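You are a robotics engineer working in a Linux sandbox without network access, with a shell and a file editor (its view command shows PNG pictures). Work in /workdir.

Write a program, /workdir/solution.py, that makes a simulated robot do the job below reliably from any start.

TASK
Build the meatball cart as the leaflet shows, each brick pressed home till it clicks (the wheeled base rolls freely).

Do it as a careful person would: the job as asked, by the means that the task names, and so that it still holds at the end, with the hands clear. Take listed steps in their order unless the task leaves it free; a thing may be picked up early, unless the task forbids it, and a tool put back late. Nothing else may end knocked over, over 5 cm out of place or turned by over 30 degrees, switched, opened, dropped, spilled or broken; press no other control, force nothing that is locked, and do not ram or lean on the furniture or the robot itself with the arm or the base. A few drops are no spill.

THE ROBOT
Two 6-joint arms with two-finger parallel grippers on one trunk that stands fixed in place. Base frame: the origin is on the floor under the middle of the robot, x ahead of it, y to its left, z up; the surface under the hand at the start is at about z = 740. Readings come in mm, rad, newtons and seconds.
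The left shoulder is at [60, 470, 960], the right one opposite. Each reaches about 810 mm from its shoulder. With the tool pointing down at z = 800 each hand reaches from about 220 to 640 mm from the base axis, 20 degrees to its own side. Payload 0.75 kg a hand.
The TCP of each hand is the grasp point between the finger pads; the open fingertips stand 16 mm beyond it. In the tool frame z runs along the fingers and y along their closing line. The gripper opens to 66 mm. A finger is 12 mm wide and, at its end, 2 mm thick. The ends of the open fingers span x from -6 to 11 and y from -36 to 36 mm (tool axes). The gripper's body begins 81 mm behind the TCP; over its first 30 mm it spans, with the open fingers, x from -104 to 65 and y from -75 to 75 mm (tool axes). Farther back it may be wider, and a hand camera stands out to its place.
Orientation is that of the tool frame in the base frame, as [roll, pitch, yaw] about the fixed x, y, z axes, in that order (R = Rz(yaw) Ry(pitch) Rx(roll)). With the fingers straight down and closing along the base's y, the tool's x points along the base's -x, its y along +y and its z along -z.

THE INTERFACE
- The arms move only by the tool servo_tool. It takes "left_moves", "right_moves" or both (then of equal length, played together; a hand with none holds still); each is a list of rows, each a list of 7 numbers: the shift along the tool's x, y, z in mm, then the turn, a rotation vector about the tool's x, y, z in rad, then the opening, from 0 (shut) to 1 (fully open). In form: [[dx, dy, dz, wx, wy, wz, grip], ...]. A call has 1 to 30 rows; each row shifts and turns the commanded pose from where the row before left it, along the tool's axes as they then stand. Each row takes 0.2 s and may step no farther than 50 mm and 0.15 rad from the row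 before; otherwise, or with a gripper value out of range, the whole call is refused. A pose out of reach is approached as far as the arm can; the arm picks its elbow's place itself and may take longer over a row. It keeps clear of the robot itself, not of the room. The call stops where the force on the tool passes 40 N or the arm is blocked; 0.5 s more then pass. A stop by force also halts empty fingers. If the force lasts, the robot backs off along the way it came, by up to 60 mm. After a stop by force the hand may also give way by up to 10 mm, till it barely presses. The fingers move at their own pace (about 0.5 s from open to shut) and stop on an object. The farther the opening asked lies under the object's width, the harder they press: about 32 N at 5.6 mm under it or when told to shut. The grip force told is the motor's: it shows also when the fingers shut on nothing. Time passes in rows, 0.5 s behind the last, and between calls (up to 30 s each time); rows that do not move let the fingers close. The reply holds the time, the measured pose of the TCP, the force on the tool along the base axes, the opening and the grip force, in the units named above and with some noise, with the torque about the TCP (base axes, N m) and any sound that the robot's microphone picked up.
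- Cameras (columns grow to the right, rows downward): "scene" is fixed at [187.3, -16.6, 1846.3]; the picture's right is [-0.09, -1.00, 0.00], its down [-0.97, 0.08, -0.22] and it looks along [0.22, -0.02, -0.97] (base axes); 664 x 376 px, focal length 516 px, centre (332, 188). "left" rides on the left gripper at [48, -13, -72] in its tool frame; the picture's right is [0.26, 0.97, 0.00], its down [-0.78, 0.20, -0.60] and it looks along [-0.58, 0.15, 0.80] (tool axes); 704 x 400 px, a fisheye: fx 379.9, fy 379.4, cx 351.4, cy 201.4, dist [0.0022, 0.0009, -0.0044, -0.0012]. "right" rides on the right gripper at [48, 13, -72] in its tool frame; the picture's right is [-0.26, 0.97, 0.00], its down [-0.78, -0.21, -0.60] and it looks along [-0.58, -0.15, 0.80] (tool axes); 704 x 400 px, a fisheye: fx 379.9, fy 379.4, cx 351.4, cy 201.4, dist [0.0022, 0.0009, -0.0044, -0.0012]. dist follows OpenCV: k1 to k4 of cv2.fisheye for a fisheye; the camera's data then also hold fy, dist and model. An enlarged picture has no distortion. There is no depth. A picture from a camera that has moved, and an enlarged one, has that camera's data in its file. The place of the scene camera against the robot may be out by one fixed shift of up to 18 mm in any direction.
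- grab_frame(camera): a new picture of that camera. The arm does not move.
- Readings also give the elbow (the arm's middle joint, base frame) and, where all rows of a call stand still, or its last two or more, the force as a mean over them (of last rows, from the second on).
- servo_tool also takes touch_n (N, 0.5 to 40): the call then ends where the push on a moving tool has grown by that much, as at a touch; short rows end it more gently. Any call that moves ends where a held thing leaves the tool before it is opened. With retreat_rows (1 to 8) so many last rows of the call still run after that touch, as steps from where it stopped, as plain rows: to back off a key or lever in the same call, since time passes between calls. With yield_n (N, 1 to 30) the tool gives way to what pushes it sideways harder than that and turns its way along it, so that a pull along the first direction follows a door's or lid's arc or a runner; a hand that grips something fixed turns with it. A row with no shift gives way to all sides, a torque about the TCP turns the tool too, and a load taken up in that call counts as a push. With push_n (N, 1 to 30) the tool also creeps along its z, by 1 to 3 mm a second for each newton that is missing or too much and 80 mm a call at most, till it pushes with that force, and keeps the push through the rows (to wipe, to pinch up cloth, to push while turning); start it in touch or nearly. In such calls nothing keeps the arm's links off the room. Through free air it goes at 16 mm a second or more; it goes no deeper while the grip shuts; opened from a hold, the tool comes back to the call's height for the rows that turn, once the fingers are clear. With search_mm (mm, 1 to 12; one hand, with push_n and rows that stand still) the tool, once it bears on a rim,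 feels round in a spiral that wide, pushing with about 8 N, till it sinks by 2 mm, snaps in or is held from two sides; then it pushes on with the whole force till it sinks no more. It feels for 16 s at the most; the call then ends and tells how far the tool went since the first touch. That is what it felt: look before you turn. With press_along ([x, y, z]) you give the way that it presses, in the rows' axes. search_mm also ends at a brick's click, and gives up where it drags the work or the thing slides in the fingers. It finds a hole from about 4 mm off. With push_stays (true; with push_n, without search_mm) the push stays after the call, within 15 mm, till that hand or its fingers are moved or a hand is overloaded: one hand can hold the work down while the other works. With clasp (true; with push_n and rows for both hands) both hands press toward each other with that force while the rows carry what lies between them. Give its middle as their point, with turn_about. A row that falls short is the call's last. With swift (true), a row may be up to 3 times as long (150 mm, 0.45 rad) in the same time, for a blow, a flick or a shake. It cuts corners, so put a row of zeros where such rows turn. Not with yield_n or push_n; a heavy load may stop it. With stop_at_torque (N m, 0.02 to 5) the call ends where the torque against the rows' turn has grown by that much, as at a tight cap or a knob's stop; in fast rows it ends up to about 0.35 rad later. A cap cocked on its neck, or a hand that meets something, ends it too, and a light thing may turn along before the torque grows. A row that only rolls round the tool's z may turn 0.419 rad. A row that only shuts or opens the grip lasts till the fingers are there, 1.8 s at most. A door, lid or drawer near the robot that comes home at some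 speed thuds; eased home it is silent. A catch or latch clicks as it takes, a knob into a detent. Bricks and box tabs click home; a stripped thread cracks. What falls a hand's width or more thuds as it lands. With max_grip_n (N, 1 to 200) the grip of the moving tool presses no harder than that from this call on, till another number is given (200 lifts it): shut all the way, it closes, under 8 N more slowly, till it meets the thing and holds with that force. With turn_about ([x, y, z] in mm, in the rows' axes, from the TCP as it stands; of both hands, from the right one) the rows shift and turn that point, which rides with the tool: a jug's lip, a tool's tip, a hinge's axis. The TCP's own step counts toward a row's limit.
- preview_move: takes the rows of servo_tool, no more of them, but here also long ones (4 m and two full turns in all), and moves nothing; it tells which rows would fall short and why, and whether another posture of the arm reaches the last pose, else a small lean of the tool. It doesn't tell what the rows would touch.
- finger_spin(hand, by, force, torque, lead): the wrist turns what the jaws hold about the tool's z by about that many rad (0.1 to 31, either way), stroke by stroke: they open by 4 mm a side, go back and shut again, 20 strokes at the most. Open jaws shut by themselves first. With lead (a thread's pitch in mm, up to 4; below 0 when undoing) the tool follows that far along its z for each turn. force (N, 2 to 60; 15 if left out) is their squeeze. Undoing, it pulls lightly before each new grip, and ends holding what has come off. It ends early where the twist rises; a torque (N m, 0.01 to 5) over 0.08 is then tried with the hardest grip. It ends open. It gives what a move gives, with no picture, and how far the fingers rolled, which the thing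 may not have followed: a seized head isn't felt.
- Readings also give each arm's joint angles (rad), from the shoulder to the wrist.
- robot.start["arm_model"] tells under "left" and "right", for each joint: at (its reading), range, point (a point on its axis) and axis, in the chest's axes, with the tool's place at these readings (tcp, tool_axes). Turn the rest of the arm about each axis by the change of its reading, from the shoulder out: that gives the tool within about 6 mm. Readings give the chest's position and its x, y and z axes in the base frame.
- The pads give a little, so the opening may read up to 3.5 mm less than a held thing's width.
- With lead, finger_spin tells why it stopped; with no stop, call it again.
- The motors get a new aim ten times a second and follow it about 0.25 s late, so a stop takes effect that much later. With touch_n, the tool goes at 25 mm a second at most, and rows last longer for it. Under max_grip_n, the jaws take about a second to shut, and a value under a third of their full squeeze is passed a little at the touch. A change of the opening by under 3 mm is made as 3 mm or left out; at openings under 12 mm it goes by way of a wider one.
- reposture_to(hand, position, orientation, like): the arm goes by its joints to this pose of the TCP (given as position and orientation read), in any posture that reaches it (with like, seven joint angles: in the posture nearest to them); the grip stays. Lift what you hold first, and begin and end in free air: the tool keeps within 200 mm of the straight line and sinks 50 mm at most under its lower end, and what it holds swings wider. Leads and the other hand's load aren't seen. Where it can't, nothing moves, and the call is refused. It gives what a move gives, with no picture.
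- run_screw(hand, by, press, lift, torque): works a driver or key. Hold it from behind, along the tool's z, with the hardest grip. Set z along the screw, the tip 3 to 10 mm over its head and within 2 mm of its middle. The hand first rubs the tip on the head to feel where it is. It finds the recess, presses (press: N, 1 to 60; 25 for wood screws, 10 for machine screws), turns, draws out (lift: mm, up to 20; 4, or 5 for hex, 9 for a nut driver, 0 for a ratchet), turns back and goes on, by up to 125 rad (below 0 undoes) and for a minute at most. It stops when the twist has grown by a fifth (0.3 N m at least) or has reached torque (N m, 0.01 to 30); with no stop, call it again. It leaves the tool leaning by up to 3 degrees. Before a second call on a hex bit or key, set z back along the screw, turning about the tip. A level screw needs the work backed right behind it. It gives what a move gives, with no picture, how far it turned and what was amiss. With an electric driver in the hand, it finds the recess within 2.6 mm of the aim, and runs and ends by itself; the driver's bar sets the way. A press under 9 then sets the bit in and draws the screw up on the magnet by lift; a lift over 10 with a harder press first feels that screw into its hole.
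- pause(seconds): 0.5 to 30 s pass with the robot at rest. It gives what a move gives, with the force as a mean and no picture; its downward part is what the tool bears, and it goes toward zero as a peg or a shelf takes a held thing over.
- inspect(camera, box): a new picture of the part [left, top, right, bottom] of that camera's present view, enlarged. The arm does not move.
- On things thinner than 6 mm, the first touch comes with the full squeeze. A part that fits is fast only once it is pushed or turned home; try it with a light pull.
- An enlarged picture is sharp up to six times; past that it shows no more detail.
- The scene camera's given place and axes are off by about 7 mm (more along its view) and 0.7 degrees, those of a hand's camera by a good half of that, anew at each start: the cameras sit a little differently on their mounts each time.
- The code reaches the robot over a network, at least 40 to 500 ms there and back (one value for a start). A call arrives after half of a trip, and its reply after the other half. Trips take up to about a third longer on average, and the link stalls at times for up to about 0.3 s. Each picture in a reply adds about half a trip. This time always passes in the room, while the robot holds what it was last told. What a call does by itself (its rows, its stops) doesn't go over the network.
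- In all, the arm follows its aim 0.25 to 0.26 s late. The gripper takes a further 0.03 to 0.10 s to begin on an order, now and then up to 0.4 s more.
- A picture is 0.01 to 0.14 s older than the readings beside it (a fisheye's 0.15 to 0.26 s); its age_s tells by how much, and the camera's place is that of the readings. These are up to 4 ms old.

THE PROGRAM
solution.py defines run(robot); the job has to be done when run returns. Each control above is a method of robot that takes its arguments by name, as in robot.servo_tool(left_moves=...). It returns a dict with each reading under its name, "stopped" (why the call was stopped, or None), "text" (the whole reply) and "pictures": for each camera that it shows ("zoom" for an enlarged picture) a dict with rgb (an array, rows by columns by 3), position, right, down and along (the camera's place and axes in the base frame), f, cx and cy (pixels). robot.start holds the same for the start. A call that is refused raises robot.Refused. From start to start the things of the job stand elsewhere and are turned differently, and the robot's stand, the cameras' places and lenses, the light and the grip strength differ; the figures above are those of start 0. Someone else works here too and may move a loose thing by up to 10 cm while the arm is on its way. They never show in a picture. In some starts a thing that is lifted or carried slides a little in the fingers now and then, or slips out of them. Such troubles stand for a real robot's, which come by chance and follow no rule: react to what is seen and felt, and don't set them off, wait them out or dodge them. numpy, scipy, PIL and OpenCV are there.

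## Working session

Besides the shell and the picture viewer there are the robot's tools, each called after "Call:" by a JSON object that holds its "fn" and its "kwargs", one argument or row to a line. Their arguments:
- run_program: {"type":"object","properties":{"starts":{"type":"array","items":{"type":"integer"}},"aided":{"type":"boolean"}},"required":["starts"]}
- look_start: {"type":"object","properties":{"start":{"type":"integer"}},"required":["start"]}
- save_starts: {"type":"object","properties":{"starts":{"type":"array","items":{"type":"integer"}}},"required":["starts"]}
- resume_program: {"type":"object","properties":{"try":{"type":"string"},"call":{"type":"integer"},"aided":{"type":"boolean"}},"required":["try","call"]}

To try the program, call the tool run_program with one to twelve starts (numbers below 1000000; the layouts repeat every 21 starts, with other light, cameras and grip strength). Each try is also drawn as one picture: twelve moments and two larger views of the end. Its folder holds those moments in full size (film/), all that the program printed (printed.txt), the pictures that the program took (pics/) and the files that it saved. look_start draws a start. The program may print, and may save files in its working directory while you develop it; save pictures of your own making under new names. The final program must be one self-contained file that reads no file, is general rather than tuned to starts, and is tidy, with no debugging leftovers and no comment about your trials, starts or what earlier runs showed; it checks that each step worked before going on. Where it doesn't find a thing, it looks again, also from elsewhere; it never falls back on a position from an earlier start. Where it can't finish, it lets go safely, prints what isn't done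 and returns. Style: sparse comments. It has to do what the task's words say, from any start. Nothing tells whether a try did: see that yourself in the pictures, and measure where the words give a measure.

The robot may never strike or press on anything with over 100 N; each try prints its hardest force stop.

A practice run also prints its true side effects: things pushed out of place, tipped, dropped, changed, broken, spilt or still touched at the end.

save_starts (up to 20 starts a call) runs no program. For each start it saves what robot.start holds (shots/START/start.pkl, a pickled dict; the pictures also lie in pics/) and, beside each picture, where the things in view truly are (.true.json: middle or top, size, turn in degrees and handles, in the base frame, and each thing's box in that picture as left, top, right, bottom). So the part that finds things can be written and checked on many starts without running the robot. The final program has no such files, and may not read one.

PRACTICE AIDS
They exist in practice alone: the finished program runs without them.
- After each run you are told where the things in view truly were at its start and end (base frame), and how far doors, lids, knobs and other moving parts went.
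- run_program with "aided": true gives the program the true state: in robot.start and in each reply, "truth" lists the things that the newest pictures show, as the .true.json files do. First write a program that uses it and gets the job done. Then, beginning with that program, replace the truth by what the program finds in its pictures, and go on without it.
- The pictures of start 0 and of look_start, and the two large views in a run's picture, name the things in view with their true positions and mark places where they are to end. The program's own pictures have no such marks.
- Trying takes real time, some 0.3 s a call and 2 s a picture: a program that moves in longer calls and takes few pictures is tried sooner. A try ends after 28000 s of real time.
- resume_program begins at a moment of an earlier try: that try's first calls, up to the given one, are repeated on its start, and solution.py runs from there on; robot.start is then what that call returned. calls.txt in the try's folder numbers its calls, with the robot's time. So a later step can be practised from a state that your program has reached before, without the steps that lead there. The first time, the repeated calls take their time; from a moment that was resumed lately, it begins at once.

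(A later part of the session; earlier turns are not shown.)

```bash
cd /workdir && cat src/1_geom.py src/2_shapes.py
```

```text
"""Builds the meatball cart of the leaflet from the loose bricks on the table."""
import contextlib
import copy
import functools
import itertools

import cv2
import numpy as np
from scipy.linalg import block_diag
from scipy.optimize import linear_sum_assignment
from scipy.spatial import ConvexHull
from scipy.spatial.transform import Rotation

EX, EY, EZ = np.eye(3)


# ---------------------------------------------------------------- poses

def rot(vector):
    return cv2.Rodrigues(np.asarray(vector, float))[0]


def rotvec(R):
    return Rotation.from_matrix(R).as_rotvec()


def pose(R=np.eye(3), p=(0, 0, 0)):
    T = np.eye(4)
    T[:3, :3], T[:3, 3] = R, p
    return T


def shift(x=0.0, y=0.0, z=0.0):
    return pose(p=(x, y, z))


def flat(x, y, z, yaw):
    return pose(rot(EZ * yaw), (x, y, z))


def inv(T):
    return pose(T[:3, :3].T, -T[:3, :3].T @ T[:3, 3])


def apply(T, points):
    return np.asarray(points, float) @ T[:3, :3].T + T[:3, 3]


def twist(T):
    return np.r_[T[:3, 3], rotvec(T[:3, :3])]


def from_twist(v):
    return pose(rot(v[3:]), v[:3])


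def yaw_of(T):
    return np.arctan2(T[1, 0] - T[0, 1], T[0, 0] + T[1, 1])


def tilt_of(T):
    return np.arccos(np.clip(T[2, 2], -1, 1))


def unit(v):
    return v / (np.linalg.norm(v, axis=-1, keepdims=True) + 1e-12)


def wrap(angle, period=2 * np.pi):
    return (angle + period / 2) % period - period / 2


def box_corners(x0, x1, y0, y1, z0, z1):
    return np.array(list(itertools.product((x0, x1), (y0, y1), (z0, z1))), float)


def circle(n):
    a = (np.arange(n) + 0.5) * 2 * np.pi / n
    return np.c_[np.cos(a), np.sin(a), np.zeros(n)]


def gap_between(A, B):
    """The shift and the turn from pose A to pose B, in the base's axes."""
    return np.r_[B[:3, 3] - A[:3, 3], rotvec(B[:3, :3] @ A[:3, :3].T)]


def between(A, B, t):
    gap = gap_between(A, B) * t
    return pose(rot(gap[3:]) @ A[:3, :3], A[:3, 3] + gap[:3])


def apart(A, B):
    return np.hypot(*(A[:2, 3] - B[:2, 3]))


def both_axes(R):
    return np.kron(np.eye(2), R)


# ---------------------------------------------------------------- the parts

PITCH, BRICK, PLATE, PLAY = 16.0, 19.2, 6.4, 0.2
STUD_R, HOLE_R, STUD_H = 4.7, 2.75, 4.3
DECK, WHEEL_R, AXLE = 31.6, 14.5, 49.0
EDGE, HOLE, RIM, FOOT = range(4)


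class Shape:
    """Convex solids and upright cylinders, with samples along their edges."""

    def __init__(self):
        self.hulls, self.planes = [], []
        self.cylinders = np.zeros((0, 5))
        self.points, self.tangents = np.zeros((0, 3)), np.zeros((0, 3))
        self.kinds = np.zeros(0, int)

    def add_edge(self, points, tangents, kind=EDGE):
        self.points = np.vstack([self.points, points])
        self.tangents = np.vstack([self.tangents, np.broadcast_to(tangents, np.shape(points))])
        self.kinds = np.r_[self.kinds, np.broadcast_to(kind, len(points))]

    def add_line(self, a, b, kind=EDGE):
        a, b = np.array(a, float), np.array(b, float)
        n = max(2, int(np.linalg.norm(b - a) / 1.6))
        self.add_edge(a + np.outer((np.arange(n) + 1) / (n + 1), b - a), unit(b - a), kind)

    def add_ring(self, centre, radius, kind, n=12):
        self.add_edge(centre + radius * circle(n), np.cross(EZ, circle(n)), kind)

    def add_hull(self, corners):
        self.hulls.append(np.array(corners, float))
        self.planes.append(np.unique(ConvexHull(corners).equations.round(5), axis=0))

    def add_prism(self, outline, half_width):
        """A convex outline of (x, z) points, drawn out along y."""
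        self.add_hull([(x, y, z) for x, z in outline for y in (-half_width, half_width)])
        floor = min(z for _, z in outline)
        for (x0, z0), (x1, z1) in zip(outline, outline[1:] + outline[:1]):
            if abs(x0) == outline[1][0]:
                self.add_line((x0, -half_width, z0), (x0, half_width, z0), FOOT if z0 == floor else EDGE)
            for y in (-half_width, half_width):
                self.add_line((x0, y, z0), (x1, y, z1), FOOT if z0 == z1 == floor else EDGE)

    def add_stud(self, x, y, z):
        self.cylinders = np.vstack([self.cylinders, (x, y, STUD_R, z, z + STUD_H)])
        self.add_ring((x, y, z + STUD_H), HOLE_R, HOLE)
        self.add_ring((x, y, z + STUD_H), STUD_R, RIM)

    def add_shape(self, other, T):
        for corners in other.hulls:
            self.add_hull(apply(T, corners))
        c = other.cylinders.copy()
        c[:, :2] = c[:, :2] @ T[:2, :2].T + T[:2, 3]
        c[:, 3:] += T[2, 3]
        self.cylinders = np.vstack([self.cylinders, c])
        self.add_edge(apply(T, other.points), other.tangents @ T[:3, :3].T, other.kinds)

    def hides(self, eye, points, grow=-0.12):
        """Which points lie behind the solids, as seen from the eye."""
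        ray = points - eye
        hidden = np.zeros(len(points), bool)
        with np.errstate(divide="ignore", invalid="ignore"):
            for planes in self.planes:
                slope = ray @ planes[:, :3].T
                t = (grow - planes[:, :3] @ eye - planes[:, 3]) / np.where(slope == 0, 1e-12, slope)
                enter = np.where(slope < 0, t, 0).max(1)
                hidden |= enter < np.where(slope >= 0, t, 1).min(1).clip(max=1)
            if len(self.cylinders):
                c, ray = self.cylinders, ray[~hidden]
                off = eye[:2] - c[:, :2]
                a = (ray[:, :2] ** 2).sum(1)[:, None]
                b = ray[:, :2] @ off.T
                root = np.sqrt(b * b - a * ((off ** 2).sum(1) - (c[:, 2] + grow) ** 2))
                t0, t1 = (c[:, 3] - grow - eye[2]) / ray[:, 2:], (c[:, 4] + grow - eye[2]) / ray[:, 2:]
                enter = np.maximum((-b - root) / a, np.minimum(t0, t1)).clip(min=0)
                leave = np.minimum((-b + root) / a, np.maximum(t0, t1)).clip(max=1)
                hidden[~hidden] = (enter < leave).any(1)
        return hidden

    def edges(self, eye):
        """The edge samples that face the eye, with the flanks of round bodies."""
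        points, tangents, kinds = [self.points], [self.tangents], [self.kinds]
        for x, y, r, z0, z1 in self.cylinders[self.cylinders[:, 2] > STUD_R + 1]:
            d = eye[:2] - (x, y)
            if np.linalg.norm(d) > r + 1:
                z = np.linspace(z0 + 1, z1 - 1, 11)
                for side in (-1, 1):
                    a = np.arctan2(d[1], d[0]) + side * np.arccos(r / np.linalg.norm(d))
                    points.append(np.outer(z, EZ) + (x + r * np.cos(a), y + r * np.sin(a), 0))
                    tangents.append(np.tile(EZ, (len(z), 1)))
                    kinds.append(np.full(len(z), EDGE))
        points, tangents, kinds = np.vstack(points), np.vstack(tangents), np.concatenate(kinds)
        seen = ~self.hides(eye, points)
        return points[seen], tangents[seen], kinds[seen]

    def lying(self, W):
        """A copy whose foot is what lies lowest at a pose."""
        shape, heights = copy.copy(self), self.points @ W[2, :3]
        shape.kinds = np.where(self.kinds % FOOT > 0, self.kinds, np.where(heights < heights.min() + 1.5, FOOT, EDGE))
        return shape

    def solids(self):
        ring = circle(20)
        return self.hulls + [np.vstack([ring * r + (x, y, z) for z in (z0, z1)]) for x, y, r, z0, z1 in self.cylinders]


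def placed_blocks(blocks, T):
    """Blocks are rounded posts: x, y, yaw, two half sizes, corner radius, top."""
    blocks = np.array(blocks, float)
    blocks[:, :2] = blocks[:, :2] @ T[:2, :2].T + T[:2, 3]
    blocks[:, 2] += yaw_of(T)
    blocks[:, 6] += T[2, 3]
    return blocks


def block_gaps(points, blocks):
    """The distance of every point from every block."""
    x, y, yaw, a, b, r, top = blocks.T
    dx, dy = points[:, :1] - x, points[:, 1:2] - y
    u = np.abs(dx * np.cos(yaw) + dy * np.sin(yaw)) - a + r
    v = np.abs(dy * np.cos(yaw) - dx * np.sin(yaw)) - b + r
    side = np.hypot(u.clip(min=0), v.clip(min=0)) + np.maximum(u, v).clip(max=0) - r
    above = points[:, 2:] - top
    return np.hypot(side.clip(min=0), above.clip(min=0)) + np.maximum(side, above).clip(max=0)


class Kind:
    """A sort of part; its frame lies in the middle of its underside, x along nx."""

    def __init__(self, name, colour, form, nx, ny, height):
        self.name, self.colour, self.form = name, colour, form
        self.nx, self.ny, self.height = nx, ny, height
        self.half = a, b = np.array([nx, ny]) * PITCH / 2 - PLAY
        self.period = np.pi * (2 if form == "slope" else 1 if nx != ny else 1 / 2 if nx > 1 else 1 / 8)
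        self.turns = np.array([-2, 0, 2]) / np.hypot(a, b)
        self.shape = shape = Shape()
        self.blocks = [(0, 0, 0, a, b, 0, height)]
        if form == "round":
            shape.cylinders = np.array([(0, 0, a, 0, height)])
            shape.add_ring((0, 0, height), a, EDGE, 24 * nx)
            shape.add_ring((0, 0, 0), a, FOOT, 24 * nx)
            self.blocks = [(0, 0, 0, a, a, a, height)]
            self.turns = np.arange(-4, 5) * np.pi / 18 if nx > 1 else np.zeros(1)
        elif form == "slope":
            shape.add_prism([(-a, 0), (a, 0), (a, 3.8), (-8, height), (-a, height)], b)
        else:
            low = height - PLATE if form == "base" else 0
            shape.add_prism([(-a, low), (a, low), (a, height), (-a, height)], b)
        if form == "base":
            tyre = WHEEL_R * circle(16)[:, [0, 2, 1]]
            for x, side in itertools.product((-AXLE, AXLE), (-1, 1)):
                shape.add_hull(np.vstack([tyre + (x, side * y, WHEEL_R) for y in (33, 45)]))
                self.blocks.append((x, side * 39, 0, WHEEL_R, 6, 0, 2 * WHEEL_R))
        self.bulk = shape.solids()
        sole = [np.linspace(-h, h, int(h / 5) + 2) for h in (a, 45 if form == "base" else b)]
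        self.sole = np.vstack([circle(12) * a, 0 * EZ]) if form == "round" else np.array(list(itertools.product(*sole, [0])))
        self.studs = [((i - (nx - 1) / 2) * PITCH, (j - (ny - 1) / 2) * PITCH)
                      for i in range(1 if form == "slope" else nx) for j in range(ny)]
        for x, y in self.studs:
            shape.add_stud(x, y, height)
            self.blocks.append((x, y, 0, STUD_R, STUD_R, STUD_R, height + STUD_H))

    def corners(self):
        return np.vstack(self.shape.solids())

    def resting(self, R):
        """The part's pose when it is turned so and lies with its middle over the origin."""
        points = self.corners @ R.T
        return pose(R, -np.r_[(points.min(0) + points.max(0))[:2] / 2, points[:, 2].min()])

    def sides(self, angle=np.pi / 2):
        """Its poses when tipped by an angle, to each side that makes a difference."""
        yaws = np.arange(0, self.period - 0.01, np.pi / 8 if self.form == "round" else np.pi / 2)
        return [self.resting(rot(EY * angle) @ rot(EZ * yaw)) for yaw in yaws]

    def joined(self, kind, T):
        """This assembly with one more part."""
        whole = copy.deepcopy(self)
        whole.name, whole.colour = "cart", "any"
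        whole.height = max(self.height, T[2, 3] + kind.height)
        blocks, shape = placed_blocks(kind.blocks, T), whole.shape
        bare = (block_gaps(shape.points, blocks[:1])[:, 0] > 1) | (shape.points[:, 2] < T[2, 3] + 1) | (shape.kinds % FOOT == 0)
        shape.points, shape.tangents, shape.kinds = shape.points[bare], shape.tangents[bare], shape.kinds[bare]
        shape.add_shape(kind.shape, T)
        whole.bulk = [*self.bulk, *(apply(T, corners) for corners in kind.bulk)]
        whole.blocks = np.vstack([self.blocks, blocks])
        return whole


BASE = Kind("wheeled base", "dark", "base", 8, 4, DECK)
BLUE = Kind("blue 2x4 brick", "blue", "box", 4, 2, BRICK)
BAR = Kind("white 1x4 brick", "white", "box", 4, 1, BRICK)
GREEN = Kind("green round brick", "green", "round", 2, 2, BRICK)
COUNTER = Kind("yellow 3x4 plate", "yellow", "box", 4, 3, PLATE)
GREY = Kind("grey round brick", "grey", "round", 2, 2, BRICK)
LID = Kind("black 2x2 plate", "dark", "box", 2, 2, PLATE)
BOWLS = Kind("white round brick", "white", "round", 2, 2, BRICK)
ORANGE = Kind("orange 2x2 brick", "orange", "box", 2, 2, BRICK)
CHILLI = Kind("red 1x1 round brick", "red", "round", 1, 1, BRICK)
SOY = Kind("brown 1x1 round brick", "brown", "round", 1, 1, BRICK)
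WINDOW = Kind("window frame", "white", "box", 4, 1, 2 * BRICK)
ROOF = Kind("red 2x8 plate", "red", "box", 8, 2, PLATE)
RIDGE = Kind("white 2x2 brick", "white", "box", 2, 2, BRICK)
SLOPE = Kind("red sloped brick", "red", "slope", 3, 2, BRICK)
LAMP = Kind("yellow round brick", "yellow", "round", 2, 2, BRICK)


def seat(along, across, plates, quarter_turns=0):
    """A part's pose on the base: its middle in studs from the corner stud, its level in plates."""
    return flat((along - 3.5) * PITCH, (across - 1.5) * PITCH, DECK + plates * PLATE, quarter_turns * np.pi / 2)


# The leaflet: step, part, place.
LEAFLET = [
    (2, BLUE, seat(0.5, 1.5, 0, 1)), (2, BLUE, seat(6.5, 1.5, 0, 1)),
    (3, BAR, seat(3.5, 0, 0)), (3, GREEN, seat(3.5, 2.5, 0)),
    (4, COUNTER, seat(1, 1.5, 3, 1)), (4, COUNTER, seat(6, 1.5, 3, 1)),
    (5, GREY, seat(3.5, 2.5, 3)), (5, LID, seat(3.5, 2.5, 6)),
    (6, BOWLS, seat(5.5, 0.5, 4)), (6, ORANGE, seat(1.5, 1.5, 4)),
    (7, CHILLI, seat(2, 0, 4)), (7, SOY, seat(5, 3, 4)),
    (8, WINDOW, seat(0, 1.5, 4, 1)), (8, WINDOW, seat(7, 1.5, 4, 1)),
    (9, ROOF, seat(3.5, 1.5, 10)),
    (10, RIDGE, seat(3.5, 1.5, 11)), (10, SLOPE, seat(1, 1.5, 11, 2)), (10, SLOPE, seat(6, 1.5, 11)),
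    (11, LAMP, seat(3.5, 1.5, 14)),
]
STOCK = [BASE] + [kind for _, kind, _ in LEAFLET]
KINDS = list(dict.fromkeys(STOCK))


@functools.cache
def cart_with(count):
    """The cart when so many of the leaflet's parts are on it."""
    return cart_with(count - 1).joined(*LEAFLET[count - 1][1:]) if count else BASE
```

```bash
cd /workdir && cat src/3_vision.py
```

```text
# ---------------------------------------------------------------- fitting shapes to pictures

WEIGHT = np.array([1.0, 1.0, 0.35, 0.35])
CONTRAST = 0.022


class Picture:
    """An enlarged, undistorted picture; T is the camera's pose as the robot reads it."""

    def __init__(self, data):
        self.rgb = np.ascontiguousarray(data["rgb"], np.uint8)
        self.f, self.centre = data["f"], np.array([data["cx"], data["cy"]]) - 0.5
        self.size = np.array(self.rgb.shape[1::-1])
        u, _, v = np.linalg.svd(np.column_stack([data["right"], data["down"], data["along"]]))
        self.T = pose(u @ v, data["position"])

    def project(self, points):
        return points[..., :2] / np.maximum(points[..., 2:], 1.0) * self.f + self.centre

    def rays(self, pixels):
        xy = (np.asarray(pixels, float) - self.centre) / self.f
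        return np.concatenate([xy, np.ones_like(xy[..., :1])], -1)

    def inside(self, pixels, margin=0):
        return ((pixels > margin) & (pixels < self.size - 1 - margin)).all(-1)

    @functools.lru_cache(maxsize=3)
    def slopes(self, blur):
        """Gradients of the colours along columns and rows, as a share of the brightness nearby."""
        image = cv2.GaussianBlur(self.rgb.astype(np.float32), (0, 0), blur)
        level = cv2.blur(cv2.dilate(image, np.ones((9, 9))), (3, 3)) + 15
        return [cv2.Sobel(image, -1, *d, scale=blur / 8) / level for d in ((1, 0), (0, 1))]

    def response(self, pixels, normals, holes, blur):
        """Edge strength across the normals; a stud's hole counts only if it is dark inside."""
        where = np.ascontiguousarray(pixels, np.float32)
        gx, gy = (cv2.remap(g, where, None, cv2.INTER_LINEAR) for g in self.slopes(blur))
        n = normals.astype(np.float32)
        across = gx * n[..., :1] + gy * n[..., 1:]
        along = gy * n[..., :1] - gx * n[..., 1:]
        size = np.sqrt(np.einsum("...i,...i", across, across) / 3)
        stray = np.sqrt(np.einsum("...i,...i", along, along) / 3)
        return np.maximum(size - 0.7 * stray, 0) * np.where(holes & (across @ np.ones(3, np.float32) < 0), 0, 1)


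def edge_normals(points, tangents):
    d = tangents[..., :2] * points[..., 2:] - points[..., :2] * tangents[..., 2:]
    return unit(np.stack([-d[..., 1], d[..., 0]], -1))


def visible_edges(pic, shape, T, blockers=()):
    """Edge samples of a shape at pose T (camera frame) that nothing covers."""
    points, tangents, kinds = shape.edges(inv(T)[:3, 3])
    cam = apply(T, points)
    keep = (cam[:, 2] > 20) & pic.inside(pic.project(cam), 3)
    keep &= np.linalg.norm(np.cross(unit(cam), tangents @ T[:3, :3].T), axis=1) > 0.15
    for other, at in blockers:
        back = inv(at)
        keep[keep] = ~other.hides(back[:3, 3], apply(back, cam[keep]), 0.6)
    return points[keep], tangents[keep], kinds[keep]


def score_poses(pic, edges, poses, blur):
    """How well the edge samples meet the picture's edges, for each of many poses."""
    pick = np.flatnonzero(edges[2] <= HOLE)
    pick = pick[np.unique(np.linspace(0, len(pick) - 1, 130).astype(int))]
    points, tangents, kinds = (a[pick] for a in edges)
    scores = []
    for chunk in np.array_split(np.asarray(poses, np.float32), len(poses) // 1500 + 1):
        turn = chunk[:, :3, :3].transpose(0, 2, 1)
        cam = points.astype(np.float32) @ turn + chunk[:, None, :3, 3]
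        r = pic.response(pic.project(cam), edge_normals(cam, tangents.astype(np.float32) @ turn), kinds == HOLE, blur)
        scores.append((r / (r + 2 * CONTRAST)).mean(1))
    return np.concatenate(scores)


class Fit:
    """A pose in the camera's frame, the share and number of edge samples that it meets, and its covariance."""

    def __init__(self, T, support=0.0, count=0, samples=0, cover=np.eye(6) * 1e4):
        self.T, self.support, self.count, self.samples, self.cover = T, support, count, samples, cover


def refine(pic, shape, T, blockers, prior, doubt):
    """Moves the shape onto the edges nearby. doubt is the covariance of the prior pose, in the shape's axes."""
    stiff = np.linalg.inv(doubt)
    for reach in (2.0, 1.3, 0.8, 0.5):
        if reach in (2.0, 0.8):
            points, tangents, kinds = visible_edges(pic, shape, T, blockers)
        if len(points) < 12:
            return Fit(T)
        cam = apply(T, points)
        scale = pic.f / np.median(cam[:, 2])
        width = max(2.5, reach * scale)
        steps = np.linspace(-width, width, 2 * int(min(width * 1.5, 14)) + 1)
        pixels, normals = pic.project(cam), edge_normals(cam, tangents @ T[:3, :3].T)
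        r = pic.response(pixels[:, None] + normals[:, None] * steps[:, None], normals[:, None],
                         (kinds == HOLE)[:, None], 1.6 if width > 8 else 1.0)
        low, mid, high = r[:, :-2], r[:, 1:-1], r[:, 2:]
        strength = np.where((mid > low) & (mid >= high), mid ** 2 / (mid ** 2 + CONTRAST ** 2), 0)
        peak = ((high - low) / (4 * mid - 2 * low - 2 * high + 1e-9)).clip(-1, 1)
        offsets = steps[1:-1] + (steps[1] - steps[0]) * peak
        rank = strength * np.sqrt(mid)
        rows = np.arange(len(points))
        for soft in (0.7, 0.5, 0.35, 0.25):
            tolerance = max(0.8, soft * width)
            cam = apply(T, points)
            miss = offsets - ((pic.project(cam) - pixels) * normals).sum(1)[:, None]
            best = (rank / (1 + (miss / tolerance) ** 2)).argmax(1)
            miss, sure = miss[rows, best], strength[rows, best]
            weight = WEIGHT[kinds] * sure / (1 + (miss / tolerance) ** 2) ** 2 / 4
            lever = np.c_[normals, -(normals * cam[:, :2]).sum(1) / cam[:, 2]] * (pic.f / cam[:, 2:]) @ T[:3, :3]
            A = np.c_[lever, np.cross(points, lever)]
            H = A.T @ (A * weight[:, None]) + stiff
            T = T @ from_twist(np.linalg.solve(H, A.T @ (weight * miss) - stiff @ twist(inv(prior) @ T)))
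    main = kinds <= HOLE
    met = (sure * (np.abs(miss) < max(1.0, 0.25 * scale)))[main].sum()
    refine.detail = points, kinds, miss, sure, lever  # dbg
    return Fit(T, met / max(main.sum(), 1), met, len(points), np.linalg.inv(H))


def pose_grid(shifts, turns):
    poses = np.array([pose(rot(turn)) for turn in turns])[:, None].repeat(len(shifts), 1)
    poses[..., :3, 3] = shifts
    return poses.reshape(-1, 4, 4)


def search(pic, shape, T, poses, blockers, doubt, tries=2):
    """Refines the best few of many poses near T."""
    edges = visible_edges(pic, shape, T, blockers)
    if (edges[2] <= HOLE).sum() < 20:
        return Fit(T)
    scores = score_poses(pic, edges, poses, 3.0 if pic.f / np.linalg.norm(T[:3, 3]) > 2.6 else 1.6)
    fits = []
    for _ in range(tries):
        start = poses[scores.argmax()]
        fits.append(refine(pic, shape, start, blockers, start, doubt))
        scores[np.linalg.norm((poses - start)[:, :3, [0, 3]] * (15, 1), axis=(1, 2)) < 3] = 0
    return max(fits, key=lambda fit: fit.support)


def spread(*sigmas):
    return np.diag(np.square(sigmas, dtype=float))
```

```bash
cd /workdir && cat src/4_find.py src/5_arm.py
```

```text
# ---------------------------------------------------------------- finding parts on the table

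TABLE = 740.0
SHRINK = 2

# Ranges of log(R/G), log(B/G) and log G, taken against the table's wood.
COLOURS = {
    "wood": ((-0.13, 0.24), (-0.24, 0.17), (-1.1, 0.4)),
    "yellow": ((-0.08, 0.42), (-9, -0.26), (-1.4, 0.6)),
    "green": ((-9, -0.17), (-9, 0.1), (-1.4, 0.7)),
    "orange": ((0.26, 1.15), (-9, 0.05), (-1.5, 0.4)),
    "red": ((0.3, 9), (-0.3, 0.8), (-3.5, 0.2)),
    "brown": ((0.05, 0.9), (-0.5, 0.5), (-3.5, -0.7)),
    "blue": ((-9, -0.05), (0.68, 9), (-3.5, 0.5)),
    "white": ((-0.42, 0.02), (0.17, 0.75), (-0.55, 9)),
    "grey": ((-0.42, 0.02), (0.17, 0.75), (-1.4, 0.3)),
    "dark": ((-0.42, 0.1), (0.1, 0.8), (-9, -0.4)),
}


def swell(mask, by):
    disc = cv2.getStructuringElement(cv2.MORPH_ELLIPSE, (2 * abs(by) + 1,) * 2)
    return (cv2.dilate if by > 0 else cv2.erode)(mask.astype(np.uint8), disc) > 0


def blobs(mask):
    count, labels = cv2.connectedComponents(mask.astype(np.uint8))
    return (labels == n for n in range(1, count))


def share(mask, within):
    return mask[within].mean() if within.any() else 0.0


def silhouette(pic, solids, T):
    """The shrunken picture's pixels that convex solids cover."""
    mask = np.zeros(pic.size[::-1] // SHRINK, np.uint8)
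    for corners in solids:
        cam = apply(T, corners)
        if cam[:, 2].min() > -20 and cam[:, 2].max() > 20:
            pixels = ((pic.project(cam) + 0.5) / SHRINK - 0.5).clip(-1500, 1500)
            cv2.fillConvexPoly(mask, cv2.convexHull((pixels * 16).astype(np.int32)), 1, shift=4)
    return mask > 0


class View:
    """A picture sorted into colours, with its camera's true pose; slack is the doubt about that, in rad."""

    def __init__(self, pic, camera, slack, blockers, heading):
        self.pic, self.camera, self.slack, self.blockers = pic, camera, slack, blockers
        self.heading = heading  # of the cart, whose two ends look much alike
        self.covered = np.zeros(pic.size[::-1] // SHRINK, bool)
        for shape, T in blockers:
            self.covered |= swell(silhouette(pic, shape.solids(), T), 3)
        self.taken = np.zeros_like(self.covered)
        rgb = cv2.resize(pic.rgb, pic.size // SHRINK, interpolation=cv2.INTER_AREA).astype(np.float32) + 8
        r, g, b = rgb.transpose(2, 0, 1)
        rough = (g > 0.72 * r) & (g < 0.95 * r) & (b > 0.35 * r) & (b < 0.68 * r) & (r > 110) & ~self.covered
        logs = np.log(rgb / (np.median(rgb[rough], 0) if rough.mean() > 0.03 else (200, 160, 104)))
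        self.tones = np.stack([logs[..., 0] - logs[..., 1], logs[..., 2] - logs[..., 1], logs[..., 1]], -1)
        self.colour = {name: ~self.covered & (cv2.inRange(self.tones, *np.array(box, float).T.copy()) > 0)
                       for name, box in COLOURS.items()}
        self.colour["any"] = ~self.covered & ~self.colour["wood"]
        busy = cv2.blur(np.abs(logs[..., 1] - cv2.GaussianBlur(logs[..., 1], (0, 0), 1.5)), (5, 5))
        self.wood = self.colour["wood"] & (busy < 0.045)

    def mask_out(self, mask):
        self.covered |= mask
        for pixels in (self.wood, *self.colour.values()):
            pixels &= ~mask

    def on_plane(self, cells, z):
        """Where the rays through pixels of the shrunken picture meet a level plane."""
        rays = self.pic.rays((np.asarray(cells) + 0.5) * SHRINK - 0.5) @ self.camera[:3, :3].T
        return self.camera[:3, 3] + rays * ((z - self.camera[2, 3]) / np.minimum(rays[..., 2], -0.05))[..., None]

    def ground(self):
        return self.on_plane(np.indices(self.covered.shape)[::-1].transpose(1, 2, 0), TABLE)

    def cover(self, kind, W):
        return silhouette(self.pic, kind.bulk, inv(self.camera) @ W)

    def hiding(self, parts):
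        return self.blockers + [(part.kind.shape, inv(self.camera) @ part.pose) for part in parts]

    def guesses(self, kind, blob, taken):
        """Poses on the table whose outline suits a blob of colour, the best first."""
        cells = np.argwhere(blob)[:, ::-1]
        middle = self.on_plane(cells.mean(0), TABLE + kind.height / 2)
        evidence = np.where(self.covered | taken, 0, np.where(self.wood, -0.7, self.colour[kind.colour]))
        evidence, found = evidence.astype(np.float32), []
        steps = 1 if kind.form == "round" else int(kind.period * np.hypot(*kind.half) / 5)
        for yaw in self.heading + (np.arange(steps) / steps - 0.5) * kind.period:
            inner = self.cover(kind, flat(*middle[:2], TABLE, yaw))
            if not 0.3 * inner.sum() < len(cells) < 12 * inner.sum():
                return []
            x, y, w, h = cv2.boundingRect(swell(inner, 4).astype(np.uint8))
            inner = inner[y:y + h, x:x + w]
            stamp = np.where(inner, 1.0, np.where(swell(inner, 1), 0, np.where(swell(inner, 4), -0.25, 0)))
            (x0, y0), (x1, y1) = cells.min(0) - (w // 2, h // 2), cells.max(0) + (w // 2, h // 2)
            field = cv2.copyMakeBorder(evidence, h, h + 1, w, w + 1, cv2.BORDER_CONSTANT)
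            field = field[y0 + h:y1 + h + 2, x0 + w:x1 + w + 2]
            score = cv2.matchTemplate(field, (stamp / inner.sum()).astype(np.float32), cv2.TM_CCORR)
            _, best, _, at = cv2.minMaxLoc(score)
            place = self.on_plane(cells.mean(0) + at + (x0 - x, y0 - y), TABLE + kind.height / 2)
            found.append((best, flat(*place[:2], TABLE, yaw)))
        found.sort(key=lambda f: -f[0])
        return [W for score, W in found[:4] if score > max(0.45, found[0][0] - 0.12)]

    def fit(self, kind, W, span, turns, taken, tries=1, others=()):
        """Searches round a pose on the table for a part's edges, and judges the fit by its colours too."""
        T = inv(self.camera) @ W
        towards = inv(T)[:3, 3] - EZ * kind.height
        grid = np.arange(-span, span + 0.1, 1.5)
        depths = (-self.slack, 0, self.slack) if self.slack > 0.015 else (0,)
        poses = T @ pose_grid([(x, y, 0) + towards * z for x in grid for y in grid for z in depths], np.outer(turns, EZ))
        lift = np.linalg.norm(towards) * self.slack + 0.5
        doubt = spread(9, 9, lift, self.slack, self.slack, 0.15)
        fit = search(self.pic, kind.shape, T, poses, self.hiding(others), doubt, tries)
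        fit.kind, fit.pose, fit.mask = kind, self.camera @ fit.T, silhouette(self.pic, kind.bulk, fit.T)
        clear = ~self.covered & ~taken
        inside, ring = swell(fit.mask, -1) & clear, swell(fit.mask, 5) & ~swell(fit.mask, 2) & clear
        fit.share = fit.samples / max(len(kind.shape.edges(inv(fit.T)[:3, 3])[0]), 1)
        spill = 0 if kind.colour == "any" else share(self.colour[kind.colour], ring)
        fit.match = (min(1, 0.4 + share(self.colour[kind.colour], inside)) * min(1, 1.3 - spill)
                     * np.exp(-((fit.pose[2, 3] - TABLE) / (3 * lift + 8)) ** 2))
        fit.quality = fit.support * fit.match * min(1, 0.3 + fit.share)
        if kind.colour in ("white", "grey") and inside.any():
            light = np.tanh(5 * np.percentile(self.tones[inside, 2], 70))
            fit.quality *= 0.85 + 0.15 * (light if kind.colour == "white" else -light)
        return fit

    def detect(self, kinds):
        """The parts that stand upright on the table, apart from those already taken."""
        found = []
        for colour in dict.fromkeys(kind.colour for kind in kinds):
            for blob in blobs(swell(swell(swell(self.colour[colour] & ~self.taken, 1), -3), 2)):
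                near = swell(blob, 6) & ~swell(blob, 2) & ~self.covered
                taken = self.taken
                while (blob & ~taken).sum() > 40 and share(self.colour["wood"], near) > 0.25:
                    fits = [self.fit(kind, W, 3.0, kind.turns, taken) for kind in kinds if kind.colour == colour
                            for W in self.guesses(kind, blob & ~taken, taken)]
                    fits = [fit for fit in fits if fit.quality > 0.42 and (fit.mask & blob & ~taken).sum() > 30]
                    if not fits:
                        break
                    found += fits
                    taken = taken | swell(max(fits, key=merit).mask, 2)
        kept = []
        for fit in sorted(found, key=merit, reverse=True):
            fit.votes = {}
            first = next((other for other in kept if share(other.mask, fit.mask) > 0.4), fit)
            if first is fit:
                kept.append(fit)
            if share(fit.mask, first.mask) > 0.6:
                first.votes.setdefault(fit.kind, fit.quality ** 2)
        return kept

    def fit_freely(self, kind, W, others):
        """Fits a part that may lie any way up, and on other parts."""
        T, grid = inv(self.camera) @ W, np.arange(-4.5, 4.6, 1.5)
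        poses = inv(self.camera) @ pose_grid(list(itertools.product(grid, grid, (-3, 0, 3))), [EZ * 0]) @ W
        fit = search(self.pic, kind.shape.lying(W), T, poses, self.hiding(others), spread(3, 3, 3, 0.12, 0.12, 0.12))
        fit.kind, fit.pose, fit.mask = kind, self.camera @ fit.T, silhouette(self.pic, kind.bulk, fit.T)
        body = apply(fit.pose, np.vstack([kind.sole + EZ * z for z in (0.5, min(3.8, kind.height), kind.height * (kind is not SLOPE))]))
        sunk = max([TABLE - body[:, 2].min()] + [-block_gaps(body, part.blocks).min() for part in others])
        inside, ring = swell(fit.mask, -1) & ~self.covered, swell(fit.mask, 5) & ~swell(fit.mask, 2) & ~self.covered
        fit.match = min(1, 0.2 + share(self.colour[kind.colour], inside)) * min(1, 1.3 - share(self.colour[kind.colour], ring & ~self.taken))
        fit.quality = fit.support * fit.match * min(1, fit.count / 35) * np.clip(2.5 - sunk / 2, 0, 1)
        return fit

    def seek(self, kind, middle, others):
        """Searches round a point for a part that has fallen, trying every way in which it could have come to rest."""
        steps = np.arange(-125, 125.1, 1.25)
        field = np.stack(np.meshgrid(steps + middle[0], steps + middle[1], [0.0], indexing="ij"), -1).reshape(-1, 3)
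        floor = np.full(len(field), TABLE)
        for block in [block for part in others for block in part.blocks if block[3] > STUD_R]:
            floor = np.where(block_gaps(field, block[None])[:, 0] < 0, np.maximum(floor, block[6] + STUD_H / 2), floor)
        field, floor = (field + np.outer(floor, EZ)).reshape(len(steps), -1, 3), floor.reshape(len(steps), -1)
        leans = np.array(list(itertools.product(np.arange(-5, 6) * 0.15, repeat=2)))
        tilts = np.array([pose(rot(unit(np.array([b, -a, 0])) * np.arctan(np.hypot(a, b)))) for a, b in leans])
        own = swell(self.colour[kind.colour], 2) & ~self.covered
        starts, spots = [], field[::2, ::2].reshape(-1, 3)
        for rest in [np.eye(4), kind.resting(DOWN), *kind.sides()]:
            size = apply(rest, kind.corners).max(0)
            sole = np.array(list(itertools.product(*(np.linspace(-h, h, int(h / 5) + 2) for h in size[:2] - 1.5), [0])))
            pixels = self.pic.project(apply(inv(self.camera), spots + EZ * size[2] * 0.7))
            column, row = (pixels // SHRINK).astype(int).clip(0, np.array(own.shape[::-1]) - 1).T
            here = spots[own[row, column] & self.pic.inside(pixels)] * (1, 1, 0)
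            period = kind.period if abs(rest[2, 2]) > 0.5 else 2 * np.pi
            for yaw in np.arange(0, period, 3 / np.hypot(*size[:2])) if len(here) else ():
                feet = apply(flat(0, 0, 0, yaw), sole)
                cells = np.round(((here[:, None] + feet)[..., :2] - field[0, 0, :2]) / 1.25).astype(int).clip(0, len(steps) - 1)
                heights = (floor[cells[..., 0], cells[..., 1]][:, None].astype(np.float32) - (leans @ feet[:, :2].T).astype(np.float32)).max(2)
                poses = tilts[(heights + 3 * np.hypot(*leans.T)).argmin(1)] @ flat(0, 0, 0, yaw) @ rest
                poses[:, :3, 3] += here + np.outer(heights.min(1), EZ)
                like = flat(*np.median(here, 0)[:2], TABLE + 20, yaw) @ rest
                points, tangents, kinds = kind.shape.lying(like).edges(apply(inv(like), self.camera[:3, 3]))
                scores = score_poses(self.pic, (points, tangents, kinds), inv(self.camera) @ poses, 3.0)
                starts += [(scores[n] * (kinds <= HOLE).sum() ** 0.15, poses[n]) for n in np.argsort(-scores)[:1]]
        starts.sort(key=lambda start: -start[0])
        return max((self.fit_freely(kind, W, others) for _, W in starts[:30]), key=merit, default=None)


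def merit(fit):
    return fit.quality * fit.count ** 0.25


# ---------------------------------------------------------------- the arms

OPEN = 66.0
TIPS = shift(4.5, 0, 14.5)
DOWN = rot(EY * np.pi)
REACH, STRETCH, WRIST_BEND = 584.0, 600.0, 2.05
STAND_FRONT, STAND_TOP = 182.0, 837.0  # the robot keeps its hands out of this corner

# What the readings may be off by: the arm's stand, its joints, its tool, and what changes with the posture.
ERRORS = np.array([3, 3, 3, 0.004, 0.004, 0.001, 0.015, 0.015, 0.02, 0.05, 0.05, 0.05,
                   2, 2, 2, 0.008, 0.008, 0.008, 0.6, 0.6, 0.8, 0.002, 0.002, 0.002])


def finger_outline(opening, side, depth, across=2):
    """Points round a finger at some depth behind its tip, in the frame of the fingertips."""
    return [(x, side * (opening / 2 + y), -depth) for x in np.linspace(5 + 0.183 * depth, -5 - 0.371 * depth, across)
            for y in (0.102 * depth, 1.7 + 0.4625 * depth)]


def finger_shape(opening):
    shape = Shape()
    for side in (-1, 1):
        c = np.array(finger_outline(opening, side, 0) + finger_outline(opening, side, 76))
        shape.add_hull(c)
        for a, b, part in ((0, 2, 1), (0, 2, 1), (2, 6, 0.52), (1, 5, 0.28)):
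            shape.add_line(c[a], c[a] + (c[b] - c[a]) * part)
    return shape


@functools.cache
def hand_points(opening):
    """Points on the fingers and on the gripper's rail, camera and housing."""
    points = [p for side in (-1, 1) for depth in (*range(0, 20, 2), 21, 24, 28, 32, 37, 43, 52, 64, 76)
              for p in finger_outline(opening, side, depth, 4)]
    for x0, x1, y, z0, z1 in ((-35, 26, opening / 2 + 30, -66, -85), (-42, 26, 76, -96, -135),
                              (38, 62, 28, -82, -116), (-126, -42, 26, -110, -162)):
        grid = [np.linspace(a, b, int((b - a) / 20) + 2) for a, b in ((x0, x1), (-y, y))]
        points += [*itertools.product(*grid, [z0]), *box_corners(x0, x1, -y, y, z1, z1)[::2]]
    return np.array(points)


class Arm:
    """Kinematics in six angles: azimuth, shoulder, elbow, forearm roll, wrist pitch, tool roll."""

    def __init__(self, model, chest):
        shoulder, elbow, wrist = (np.array(model["point"][i]) for i in (1, 3, 5))
        self.shoulder = shoulder + chest
        self.lengths = [np.linalg.norm(b - a) for a, b in
                        ((shoulder, elbow), (elbow, wrist), (wrist, np.array(model["tcp"])))]
        self.correct(np.zeros(len(ERRORS)))

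    def correct(self, errors):
        self.errors = errors
        self.stand = shift(*self.shoulder) @ from_twist(errors[:6]) @ shift(*-self.shoulder)
        self.tool = TIPS @ from_twist(errors[12:18] + errors[18:])

    def chain(self, q):
        """The tool's pose, and each joint's axis and place."""
        R, p, axes, places = np.eye(3), self.shoulder, [], []
        for angle, axis, length in zip(q, (EZ, EY, EY, EZ, EY, EZ), (0, *self.lengths[:2], 0, self.lengths[2], 0)):
            axes.append(R @ axis)
            places.append(p)
            R = R @ rot(axis * angle)
            p = p + R[:, 2] * length
        return pose(R, p), np.array(axes), np.array(places)

    def wrist(self, T):
        return T[:3, 3] - self.lengths[2] * T[:3, 2] - self.shoulder

    def angles(self, T):
        w, (a, b, _) = self.wrist(T), self.lengths
        bend = np.arccos(np.clip((w @ w - a * a - b * b) / (2 * a * b), -1, 1))
        lean = np.arctan2(np.hypot(w[0], w[1]), w[2]) - np.arctan2(b * np.sin(bend), a + b * np.cos(bend))
        azimuth = np.arctan2(w[1], w[0])
        M = (rot(EZ * azimuth) @ rot(EY * (lean + bend))).T @ T[:3, :3]
        return np.array([azimuth, lean, bend, np.arctan2(M[1, 2], M[0, 2]),
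                         np.arccos(np.clip(M[2, 2], -1, 1)), np.arctan2(M[2, 1], -M[2, 0])])

    def tips(self, q):
        """Where the fingertips truly are at these readings."""
        return self.stand @ self.chain(q + self.errors[6:12])[0] @ self.tool

    def joints(self, X):
        return self.angles(inv(self.stand) @ X @ inv(self.tool)) - self.errors[6:12]

    def levers(self, q, point):
        """How a point that rides on the hand shifts and turns with each of the errors."""
        T, axes, places = self.chain(q + self.errors[6:12])
        tips = T @ self.tool

        def turns(about, through):
            return np.c_[np.cross(about, point - through), about]

        def free(R, origin):
            return np.vstack([np.c_[R.T, np.zeros((3, 3))], turns(R.T, origin)])

        tool = free(tips[:3, :3], tips[:3, 3])
        return np.vstack([free(np.eye(3), self.shoulder), turns(axes, places), tool, tool]).T

    def extent(self, X):
        return np.linalg.norm(self.wrist(inv(self.stand) @ X @ inv(self.tool)))

    def meets_stand(self, X):
        if X[0, 3] > 330:
            return False
        points = apply(self.chain(self.joints(X) + SAG)[0] @ TIPS, hand_points(OPEN))
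        return ((points[:, 0] < STAND_FRONT) & (points[:, 2] < STAND_TOP)).any()

    def reaches(self, X, reach=REACH):
        if not 165 < self.extent(X) < reach or self.meets_stand(X):
            return False
        q = self.joints(X)
        return abs(q[0]) < 1.9 and q[1] < 1.36 and abs(q[3]) < 1.4 and 0.25 < q[4] < WRIST_BEND and abs(q[5]) < 2.9

    def polar(self, X):
        """Azimuth, radius and height of the fingertips, their tilt and their roll: for smooth travel."""
        d = X[:3, 3] - self.shoulder
        azimuth = np.arctan2(d[1], d[0])
        R = rot(-EZ * azimuth) @ X[:3, :3]
        tilt = unit(np.cross(-EZ, R[:, 2])) * np.arccos(np.clip(-R[2, 2], -1, 1))
        roll = self.joints(X)[5]
        roll += wrap(yaw_of((rot(tilt) @ DOWN).T @ R) - roll)
        return np.array([azimuth, np.hypot(d[0], d[1]), X[2, 3], tilt[0], tilt[1], roll])

    def from_polar(self, v):
        turn = rot(EZ * v[0])
        return pose(turn @ rot((v[3], v[4], 0)) @ DOWN @ rot(EZ * v[5]), self.shoulder * (1, 1, 0) + turn @ (v[1], 0, v[2]))

    def at_ease(self, v):
        """A waypoint in polar terms, drawn in and tilted till neither elbow nor wrist is at its limit."""
        for _ in range(30):
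            X = self.from_polar(v)
            change = np.array([0, 3 * (self.extent(X) > STRETCH - 4), 0, 0, 0.02 * (self.joints(X)[4] > WRIST_BEND), 0])
            if not change.any():
                break
            v = v - change
        return v
```

```bash
cd /workdir && cat src/6_hand.py
```

```text
# ---------------------------------------------------------------- moving a hand

# How far the aim of each joint leads its reading at rest, and by how much friction widens that.
SAG = np.array([0, -16, -11.5, 0, 4, 0]) * 1e-3
FRICTION = np.array([2.7, 12, 8, 2.5, 5, 2.5]) * 1e-3
# How far the aims of shoulder and elbow have to lead for each N mm of load.
GIVE = np.array([0, 1 / 230, 1 / 200, 0, 0, 0]) * 1e-3
JOINTS, PITCHING = np.arange(6), np.array([0, 1, 1, 0, 1, 0])


class Trouble(Exception):
    """Something went otherwise than planned; the step is taken up again."""


def rows_needed(A, B, step, turn):
    gap = gap_between(A, B)
    return max(np.linalg.norm(gap[:3]) / step, np.linalg.norm(gap[3:]) / turn)


def eased(curve, step):
    """Poses along a curve that start and end gently, at most step mm apart."""
    probes = [curve(t) for t in np.linspace(0, 1, 7)]
    n = int(np.ceil(6 * max(rows_needed(A, B, step, 0.13) for A, B in zip(probes, probes[1:])))) + 2
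    pace = np.minimum(np.minimum(np.arange(n) + 1.5, np.arange(n)[::-1] + 0.6), 2.4)
    return [curve(t) for t in np.cumsum(pace) / pace.sum()]


class Hand:
    def __init__(self, robot, side):
        self.robot, self.side, self.reply = robot, side, robot.start
        self.outward = 1 if side == "left" else -1
        self.arm = Arm(robot.start["arm_model"][side], np.array(robot.start["chest position"]))
        self.leads = np.array([SAG - FRICTION, SAG + FRICTION])
        self.aim, self.grip, self.adrift = self.q, self.opening, True
        self.goal, self.trim = self.q, SAG  # the joint angles last gone for, and the lead that their aim had
        self.mounts = []
        self.fingers = None  # the fingertips in the camera's frame
        self.load, self.hold = None, None  # the kind of part held, and its pose in the fingertips' frame
        self.grasp, self.gripped = None, None  # how it was taken, and its pose after the last slide
        self.clicks, self.pops = 0, 0  # bricks heard to go home, and to come loose
        self.pic = None

    @property
    def read(self):
        turn = Rotation.from_euler("xyz", self.reply[self.side + "_orientation"])
        return pose(turn.as_matrix(), self.reply[self.side + "_position"])

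    @property
    def q(self):
        return self.arm.angles(self.read)

    @property
    def tips(self):
        return self.arm.tips(self.q)

    @property
    def opening(self):
        return self.reply[self.side + "_opening"]

    @property
    def force(self):
        return np.array(self.reply[self.side + "_contact_force"])

    def ask(self, call, **arguments):
        try:
            reply = getattr(self.robot, call)(**arguments)
        except self.robot.Refused as refusal:
            self.aim, self.adrift = self.q, True
            raise Trouble(refusal) from refusal
        heard = str(reply.get("heard"))
        self.clicks += heard.count("click")
        self.pops += heard.count("pop")
        return reply

    def play(self, aims):
        """Sends the hand through joint aims, one row each where the rows allow it."""
        rows, here = [], self.arm.chain(self.aim)[0]
        for aim in aims:
            n = int(rows_needed(here, self.arm.chain(aim)[0], 48, 0.143)) + 1
            for q in np.linspace(self.aim, aim, n + (n > 1) + 1)[1:]:
                there = self.arm.chain(q)[0]
                rows.append([*twist(inv(here) @ there).tolist(), float(np.clip(self.grip / OPEN, 0, 1))])
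                here = there
            self.aim = aim
        for first in range(0, len(rows), 30):
            self.reply = self.ask("servo_tool", **{self.side + "_moves": rows[first:first + 30]})
            trace("step", self.side, self.aim, self.q, self.tips, self.force, self.opening)  # dbg
            slipped = self.load and self.grip == 0 and not self.holding
            if self.reply["stopped"] or slipped and first + 30 < len(rows):
                self.aim, self.adrift = self.q, True
                raise Trouble(self.reply["stopped"] or "the grip is lost")
        if np.abs(self.aim - self.q).max() > 0.15:
            self.aim, self.adrift = self.q, True
            raise Trouble("the arm does not follow")
        if rows and slipped:
            raise Trouble("the grip is lost")

    def anchor(self):
        """Makes the commanded pose known again; needs free air."""
        T = self.arm.chain(self.q + SAG)[0]
        self.reply = self.ask(
            "reposture_to", hand=self.side, position=T[:3, 3].tolist(), like=list(self.reply[self.side + "_joint angles"]),
            orientation=Rotation.from_matrix(T[:3, :3]).as_euler("xyz").tolist())
        self.aim, self.adrift = self.arm.angles(T), False

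    def follow(self, path, still=0):
        """Takes the fingertips through poses, each joint's aim leading it by what its friction takes."""
        qs = np.array([self.q] + [self.arm.joints(X) for X in path])
        lead, aims, run = (self.aim - qs[0]).clip(*self.leads), [], np.zeros(6)
        for q, change in zip(qs[1:], np.diff(qs, axis=0)):
            run = np.where(run * change < 0, 0, run) + change
            lead = np.where(np.abs(run) > 0.002, self.leads[(run > 0).astype(int), JOINTS], lead)
            aims.append(q + lead)
        self.goal, self.trim = qs[-1], lead
        self.play(aims + aims[-1:] * still)
        trace("lead", self.side, self.q, run, lead, self.aim - self.q, gap_between(self.tips, path[-1]), still)  # dbg
        learned = (np.abs(run) > 0.02) * 0.4 * (self.aim - self.q - lead).clip(-0.008, 0.008)
        self.leads[(run > 0).astype(int), JOINTS] += learned * (not self.adrift)
        self.leads = np.sort(self.leads, axis=0)

    def glide(self, X, step=12.0, still=0):
        start = self.tips
        self.follow(eased(lambda t: between(start, X, t), step), still)

    def sink(self, X, rise=0.0, slant=0.0):
        """Comes down on a pose in one sweep, with the lead learned so far; may first rise to start afresh."""
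        start, self.goal, aims = self.goal, self.arm.joints(X), []
        if rise:
            start = self.arm.joints(shift(*rise * (EZ + slant)) @ X)
            band = np.diff(self.leads, axis=0)[0] * np.sign(start - self.goal) * PITCHING
            aims = [start + self.trim + band] * 3 + [start + self.trim]
        rows = int(np.linalg.norm((self.arm.tips(start) - X)[:3, 3]) / 3.5) + 1
        self.play([*aims, *np.linspace(start, self.goal, rows + 1)[1:] + self.trim, self.goal + self.trim])

    def retrim(self, gain, X):
        self.trim = self.trim + gain * (self.arm.joints(X) - self.q)

    def settle(self, X, near, at=np.eye(4), hops=6, rise=10.0, slant=0.0):
        """Hops onto a pose until a frame on the hand is near it, axis by axis (mm), or something is in the way."""
        for n in range(hops):
            self.sink(X, rise, slant)
            if self.force[2] > 12 and self.tips[2, 3] > X[2, 3] + 1.5:
                note("  bump", gap_between(X, self.tips)[:3], self.force)  # dbg
                return
            self.retrim(max(0.8 - 0.3 * n, 0.3), X)
            miss = inv(X @ at) @ self.tips @ at
            if (np.abs(miss[:3, 3]) < np.array(near) * (1 + n / hops)).all() and abs(yaw_of(miss)) < 0.008:
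                break
        trace("settled", n, miss[:3, 3])  # dbg

    def lean(self, newtons):
        """Presses down by about that much more; a stop by force just ends it."""
        levers = self.arm.levers(self.q, self.tips[:3, 3])[2, 6:12]
        with contextlib.suppress(Trouble):
            self.play([self.aim - levers * GIVE * newtons * part for part in (0.5, 1)])

    def bear(self, force, floor):
        """Pushes down harder and harder, till something clicks, the force is reached or the fingertips are too low."""
        clicks = self.clicks
        for _ in range(12):
            spare = min(force - self.force[2], 37 - np.linalg.norm(self.force))
            if self.clicks > clicks or spare < 1 or self.tips[2, 3] < floor or self.reply["stopped"]:
                break
            self.lean(min(spare, 6))

        self.grip = opening
        self.play([self.aim])

    def picture(self):
        pic = self.pic = Picture(self.ask("inspect", camera=self.side, box=[150, 0, 550, 400])["pictures"]["zoom"])
        self.mounts.append(twist(inv(self.read) @ pic.T))
        pic.q = self.arm.angles(pic.T @ inv(from_twist(np.median(self.mounts, 0))))
        pic.opening = self.opening
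        pic.call = trace("call")  # dbg
        return pic

    def inspect(self, pic=None):
        """A picture, from which the hold on the load is brought up to date."""
        pic = pic or self.picture()
        if self.load and not (self.holding and self.refit(pic)):
            raise Trouble(f"the {self.load.name} is not seen in the fingers")
        return pic

    def find_fingers(self, pics):
        """Learns from the fingers' outline how the camera sits on the hand."""
        shape, grid = finger_shape(pics[0].opening), np.arange(-13.5, 13.6, 1.5)
        shape.planes = []
        told = inv(from_twist(np.median(self.mounts, 0))) @ TIPS
        poses, doubt = told @ pose_grid(list(itertools.product(grid, repeat=3)), [EZ * 0]), spread(9, 9, 9, *[0.01] * 3)
        best = max((search(pic, shape, told, poses, (), doubt, 4) for pic in pics[:3]), key=lambda fit: fit.support)
        fits = [refine(pic, shape, best.T, (), told, doubt) for pic in pics]
        fits = sorted(fits, key=lambda fit: -fit.support)[:4]
        self.fingers = told @ from_twist(np.mean([twist(inv(told) @ fit.T) for fit in fits], 0))
        note("fingers", self.side, [round(f.support, 2) for f in fits], twist(inv(told) @ self.fingers)[:3], np.std([f.T[:3, 3] for f in fits], 0))  # dbg

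    def relax(self):
        self.play([self.q + self.leads.mean(0)])

    def close_on(self, kind, W, grasp):
        """Shuts the fingers on a part at pose W; the pads centre and square it."""
        off = twist(inv(W @ grasp.pose) @ self.tips) * (1, 0, 1, 0, 1, grasp.spins)
        self.set_grip(0.0)
        self.grasp = grasp
        if not self.holding:
            raise Trouble(f"the fingers shut to {self.opening} mm on the {kind.name}")
        self.load = kind
        self.hold = self.gripped = inv(grasp.pose @ from_twist(off))

    @property
    def holding(self):
        return self.grip == 0 and -4.5 < self.opening - self.grasp.width < 1.5

    def refit(self, pic):
        """Measures how the load sits between the fingers, where it may have slid. Tells if it was seen."""
        shape, blockers = self.load.shape, [(finger_shape(pic.opening), self.fingers)]
        axes, spin = both_axes(self.hold[:3, :3]), 0.06 if self.grasp.spins else 0.015
        T = self.fingers @ self.gripped
        fit = refine(pic, shape, T, blockers, T, axes.T @ spread(1.0, 0.5, 0.5, 0.015, 0.015, spin) @ axes)
        slides = [(x, 0, z) for x in np.arange(-9, 9.1, 1.5) for z in np.arange(-6, 12.1, 1.5)]
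        poses = self.fingers @ pose_grid(slides, np.outer(np.arange(-6, 7) * 0.06, EY)) @ self.gripped
        slid = search(pic, shape, T, poses, blockers, axes.T @ spread(3, 0.5, 3, 0.015, 0.1, spin) @ axes, 3)
        note("  held", round(fit.support, 2), round(fit.count), twist(inv(self.fingers) @ fit.T @ inv(self.gripped)) * DEG, "| slid", round(slid.support, 2), twist(inv(self.fingers) @ slid.T @ inv(self.gripped)) * DEG if slid.support > fit.support + 0.04 else "")  # dbg
        if slid.support > max(0.5, fit.support + 0.1):
            note("  SLID", twist(inv(self.fingers) @ slid.T @ inv(self.gripped)) * DEG)  # dbg
            fit, self.gripped = slid, inv(self.fingers) @ slid.T
        trace("held", pic.call, self.load.name, fit.T, fit.support)  # dbg
        if fit.support > 0.35:
            self.hold = inv(self.fingers) @ fit.T
        return fit.support > 0.35

    def deepen(self, by):
        """Moves the hold along the camera's line of sight, where the picture of a small part tells little."""
        ray = self.hold[:3, 3] - inv(self.fingers)[:3, 3]
        change = shift(*ray * (by, 0, by) / ray[2])
        self.hold, self.gripped = change @ self.hold, change @ self.gripped

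    def blockers(self, pic):
        held = [(self.load.shape, self.fingers @ self.hold)] if self.load else []
        return [(finger_shape(pic.opening), self.fingers)] + held

    def outline(self, opening=None):
        """Points on the hand and its load, in the fingertips' frame."""
        points = hand_points(round(self.opening if opening is None else opening, 1))
        return np.vstack([points, apply(self.hold, np.vstack([self.load.sole, self.load.bulk[0]]))]) if self.load else points
```

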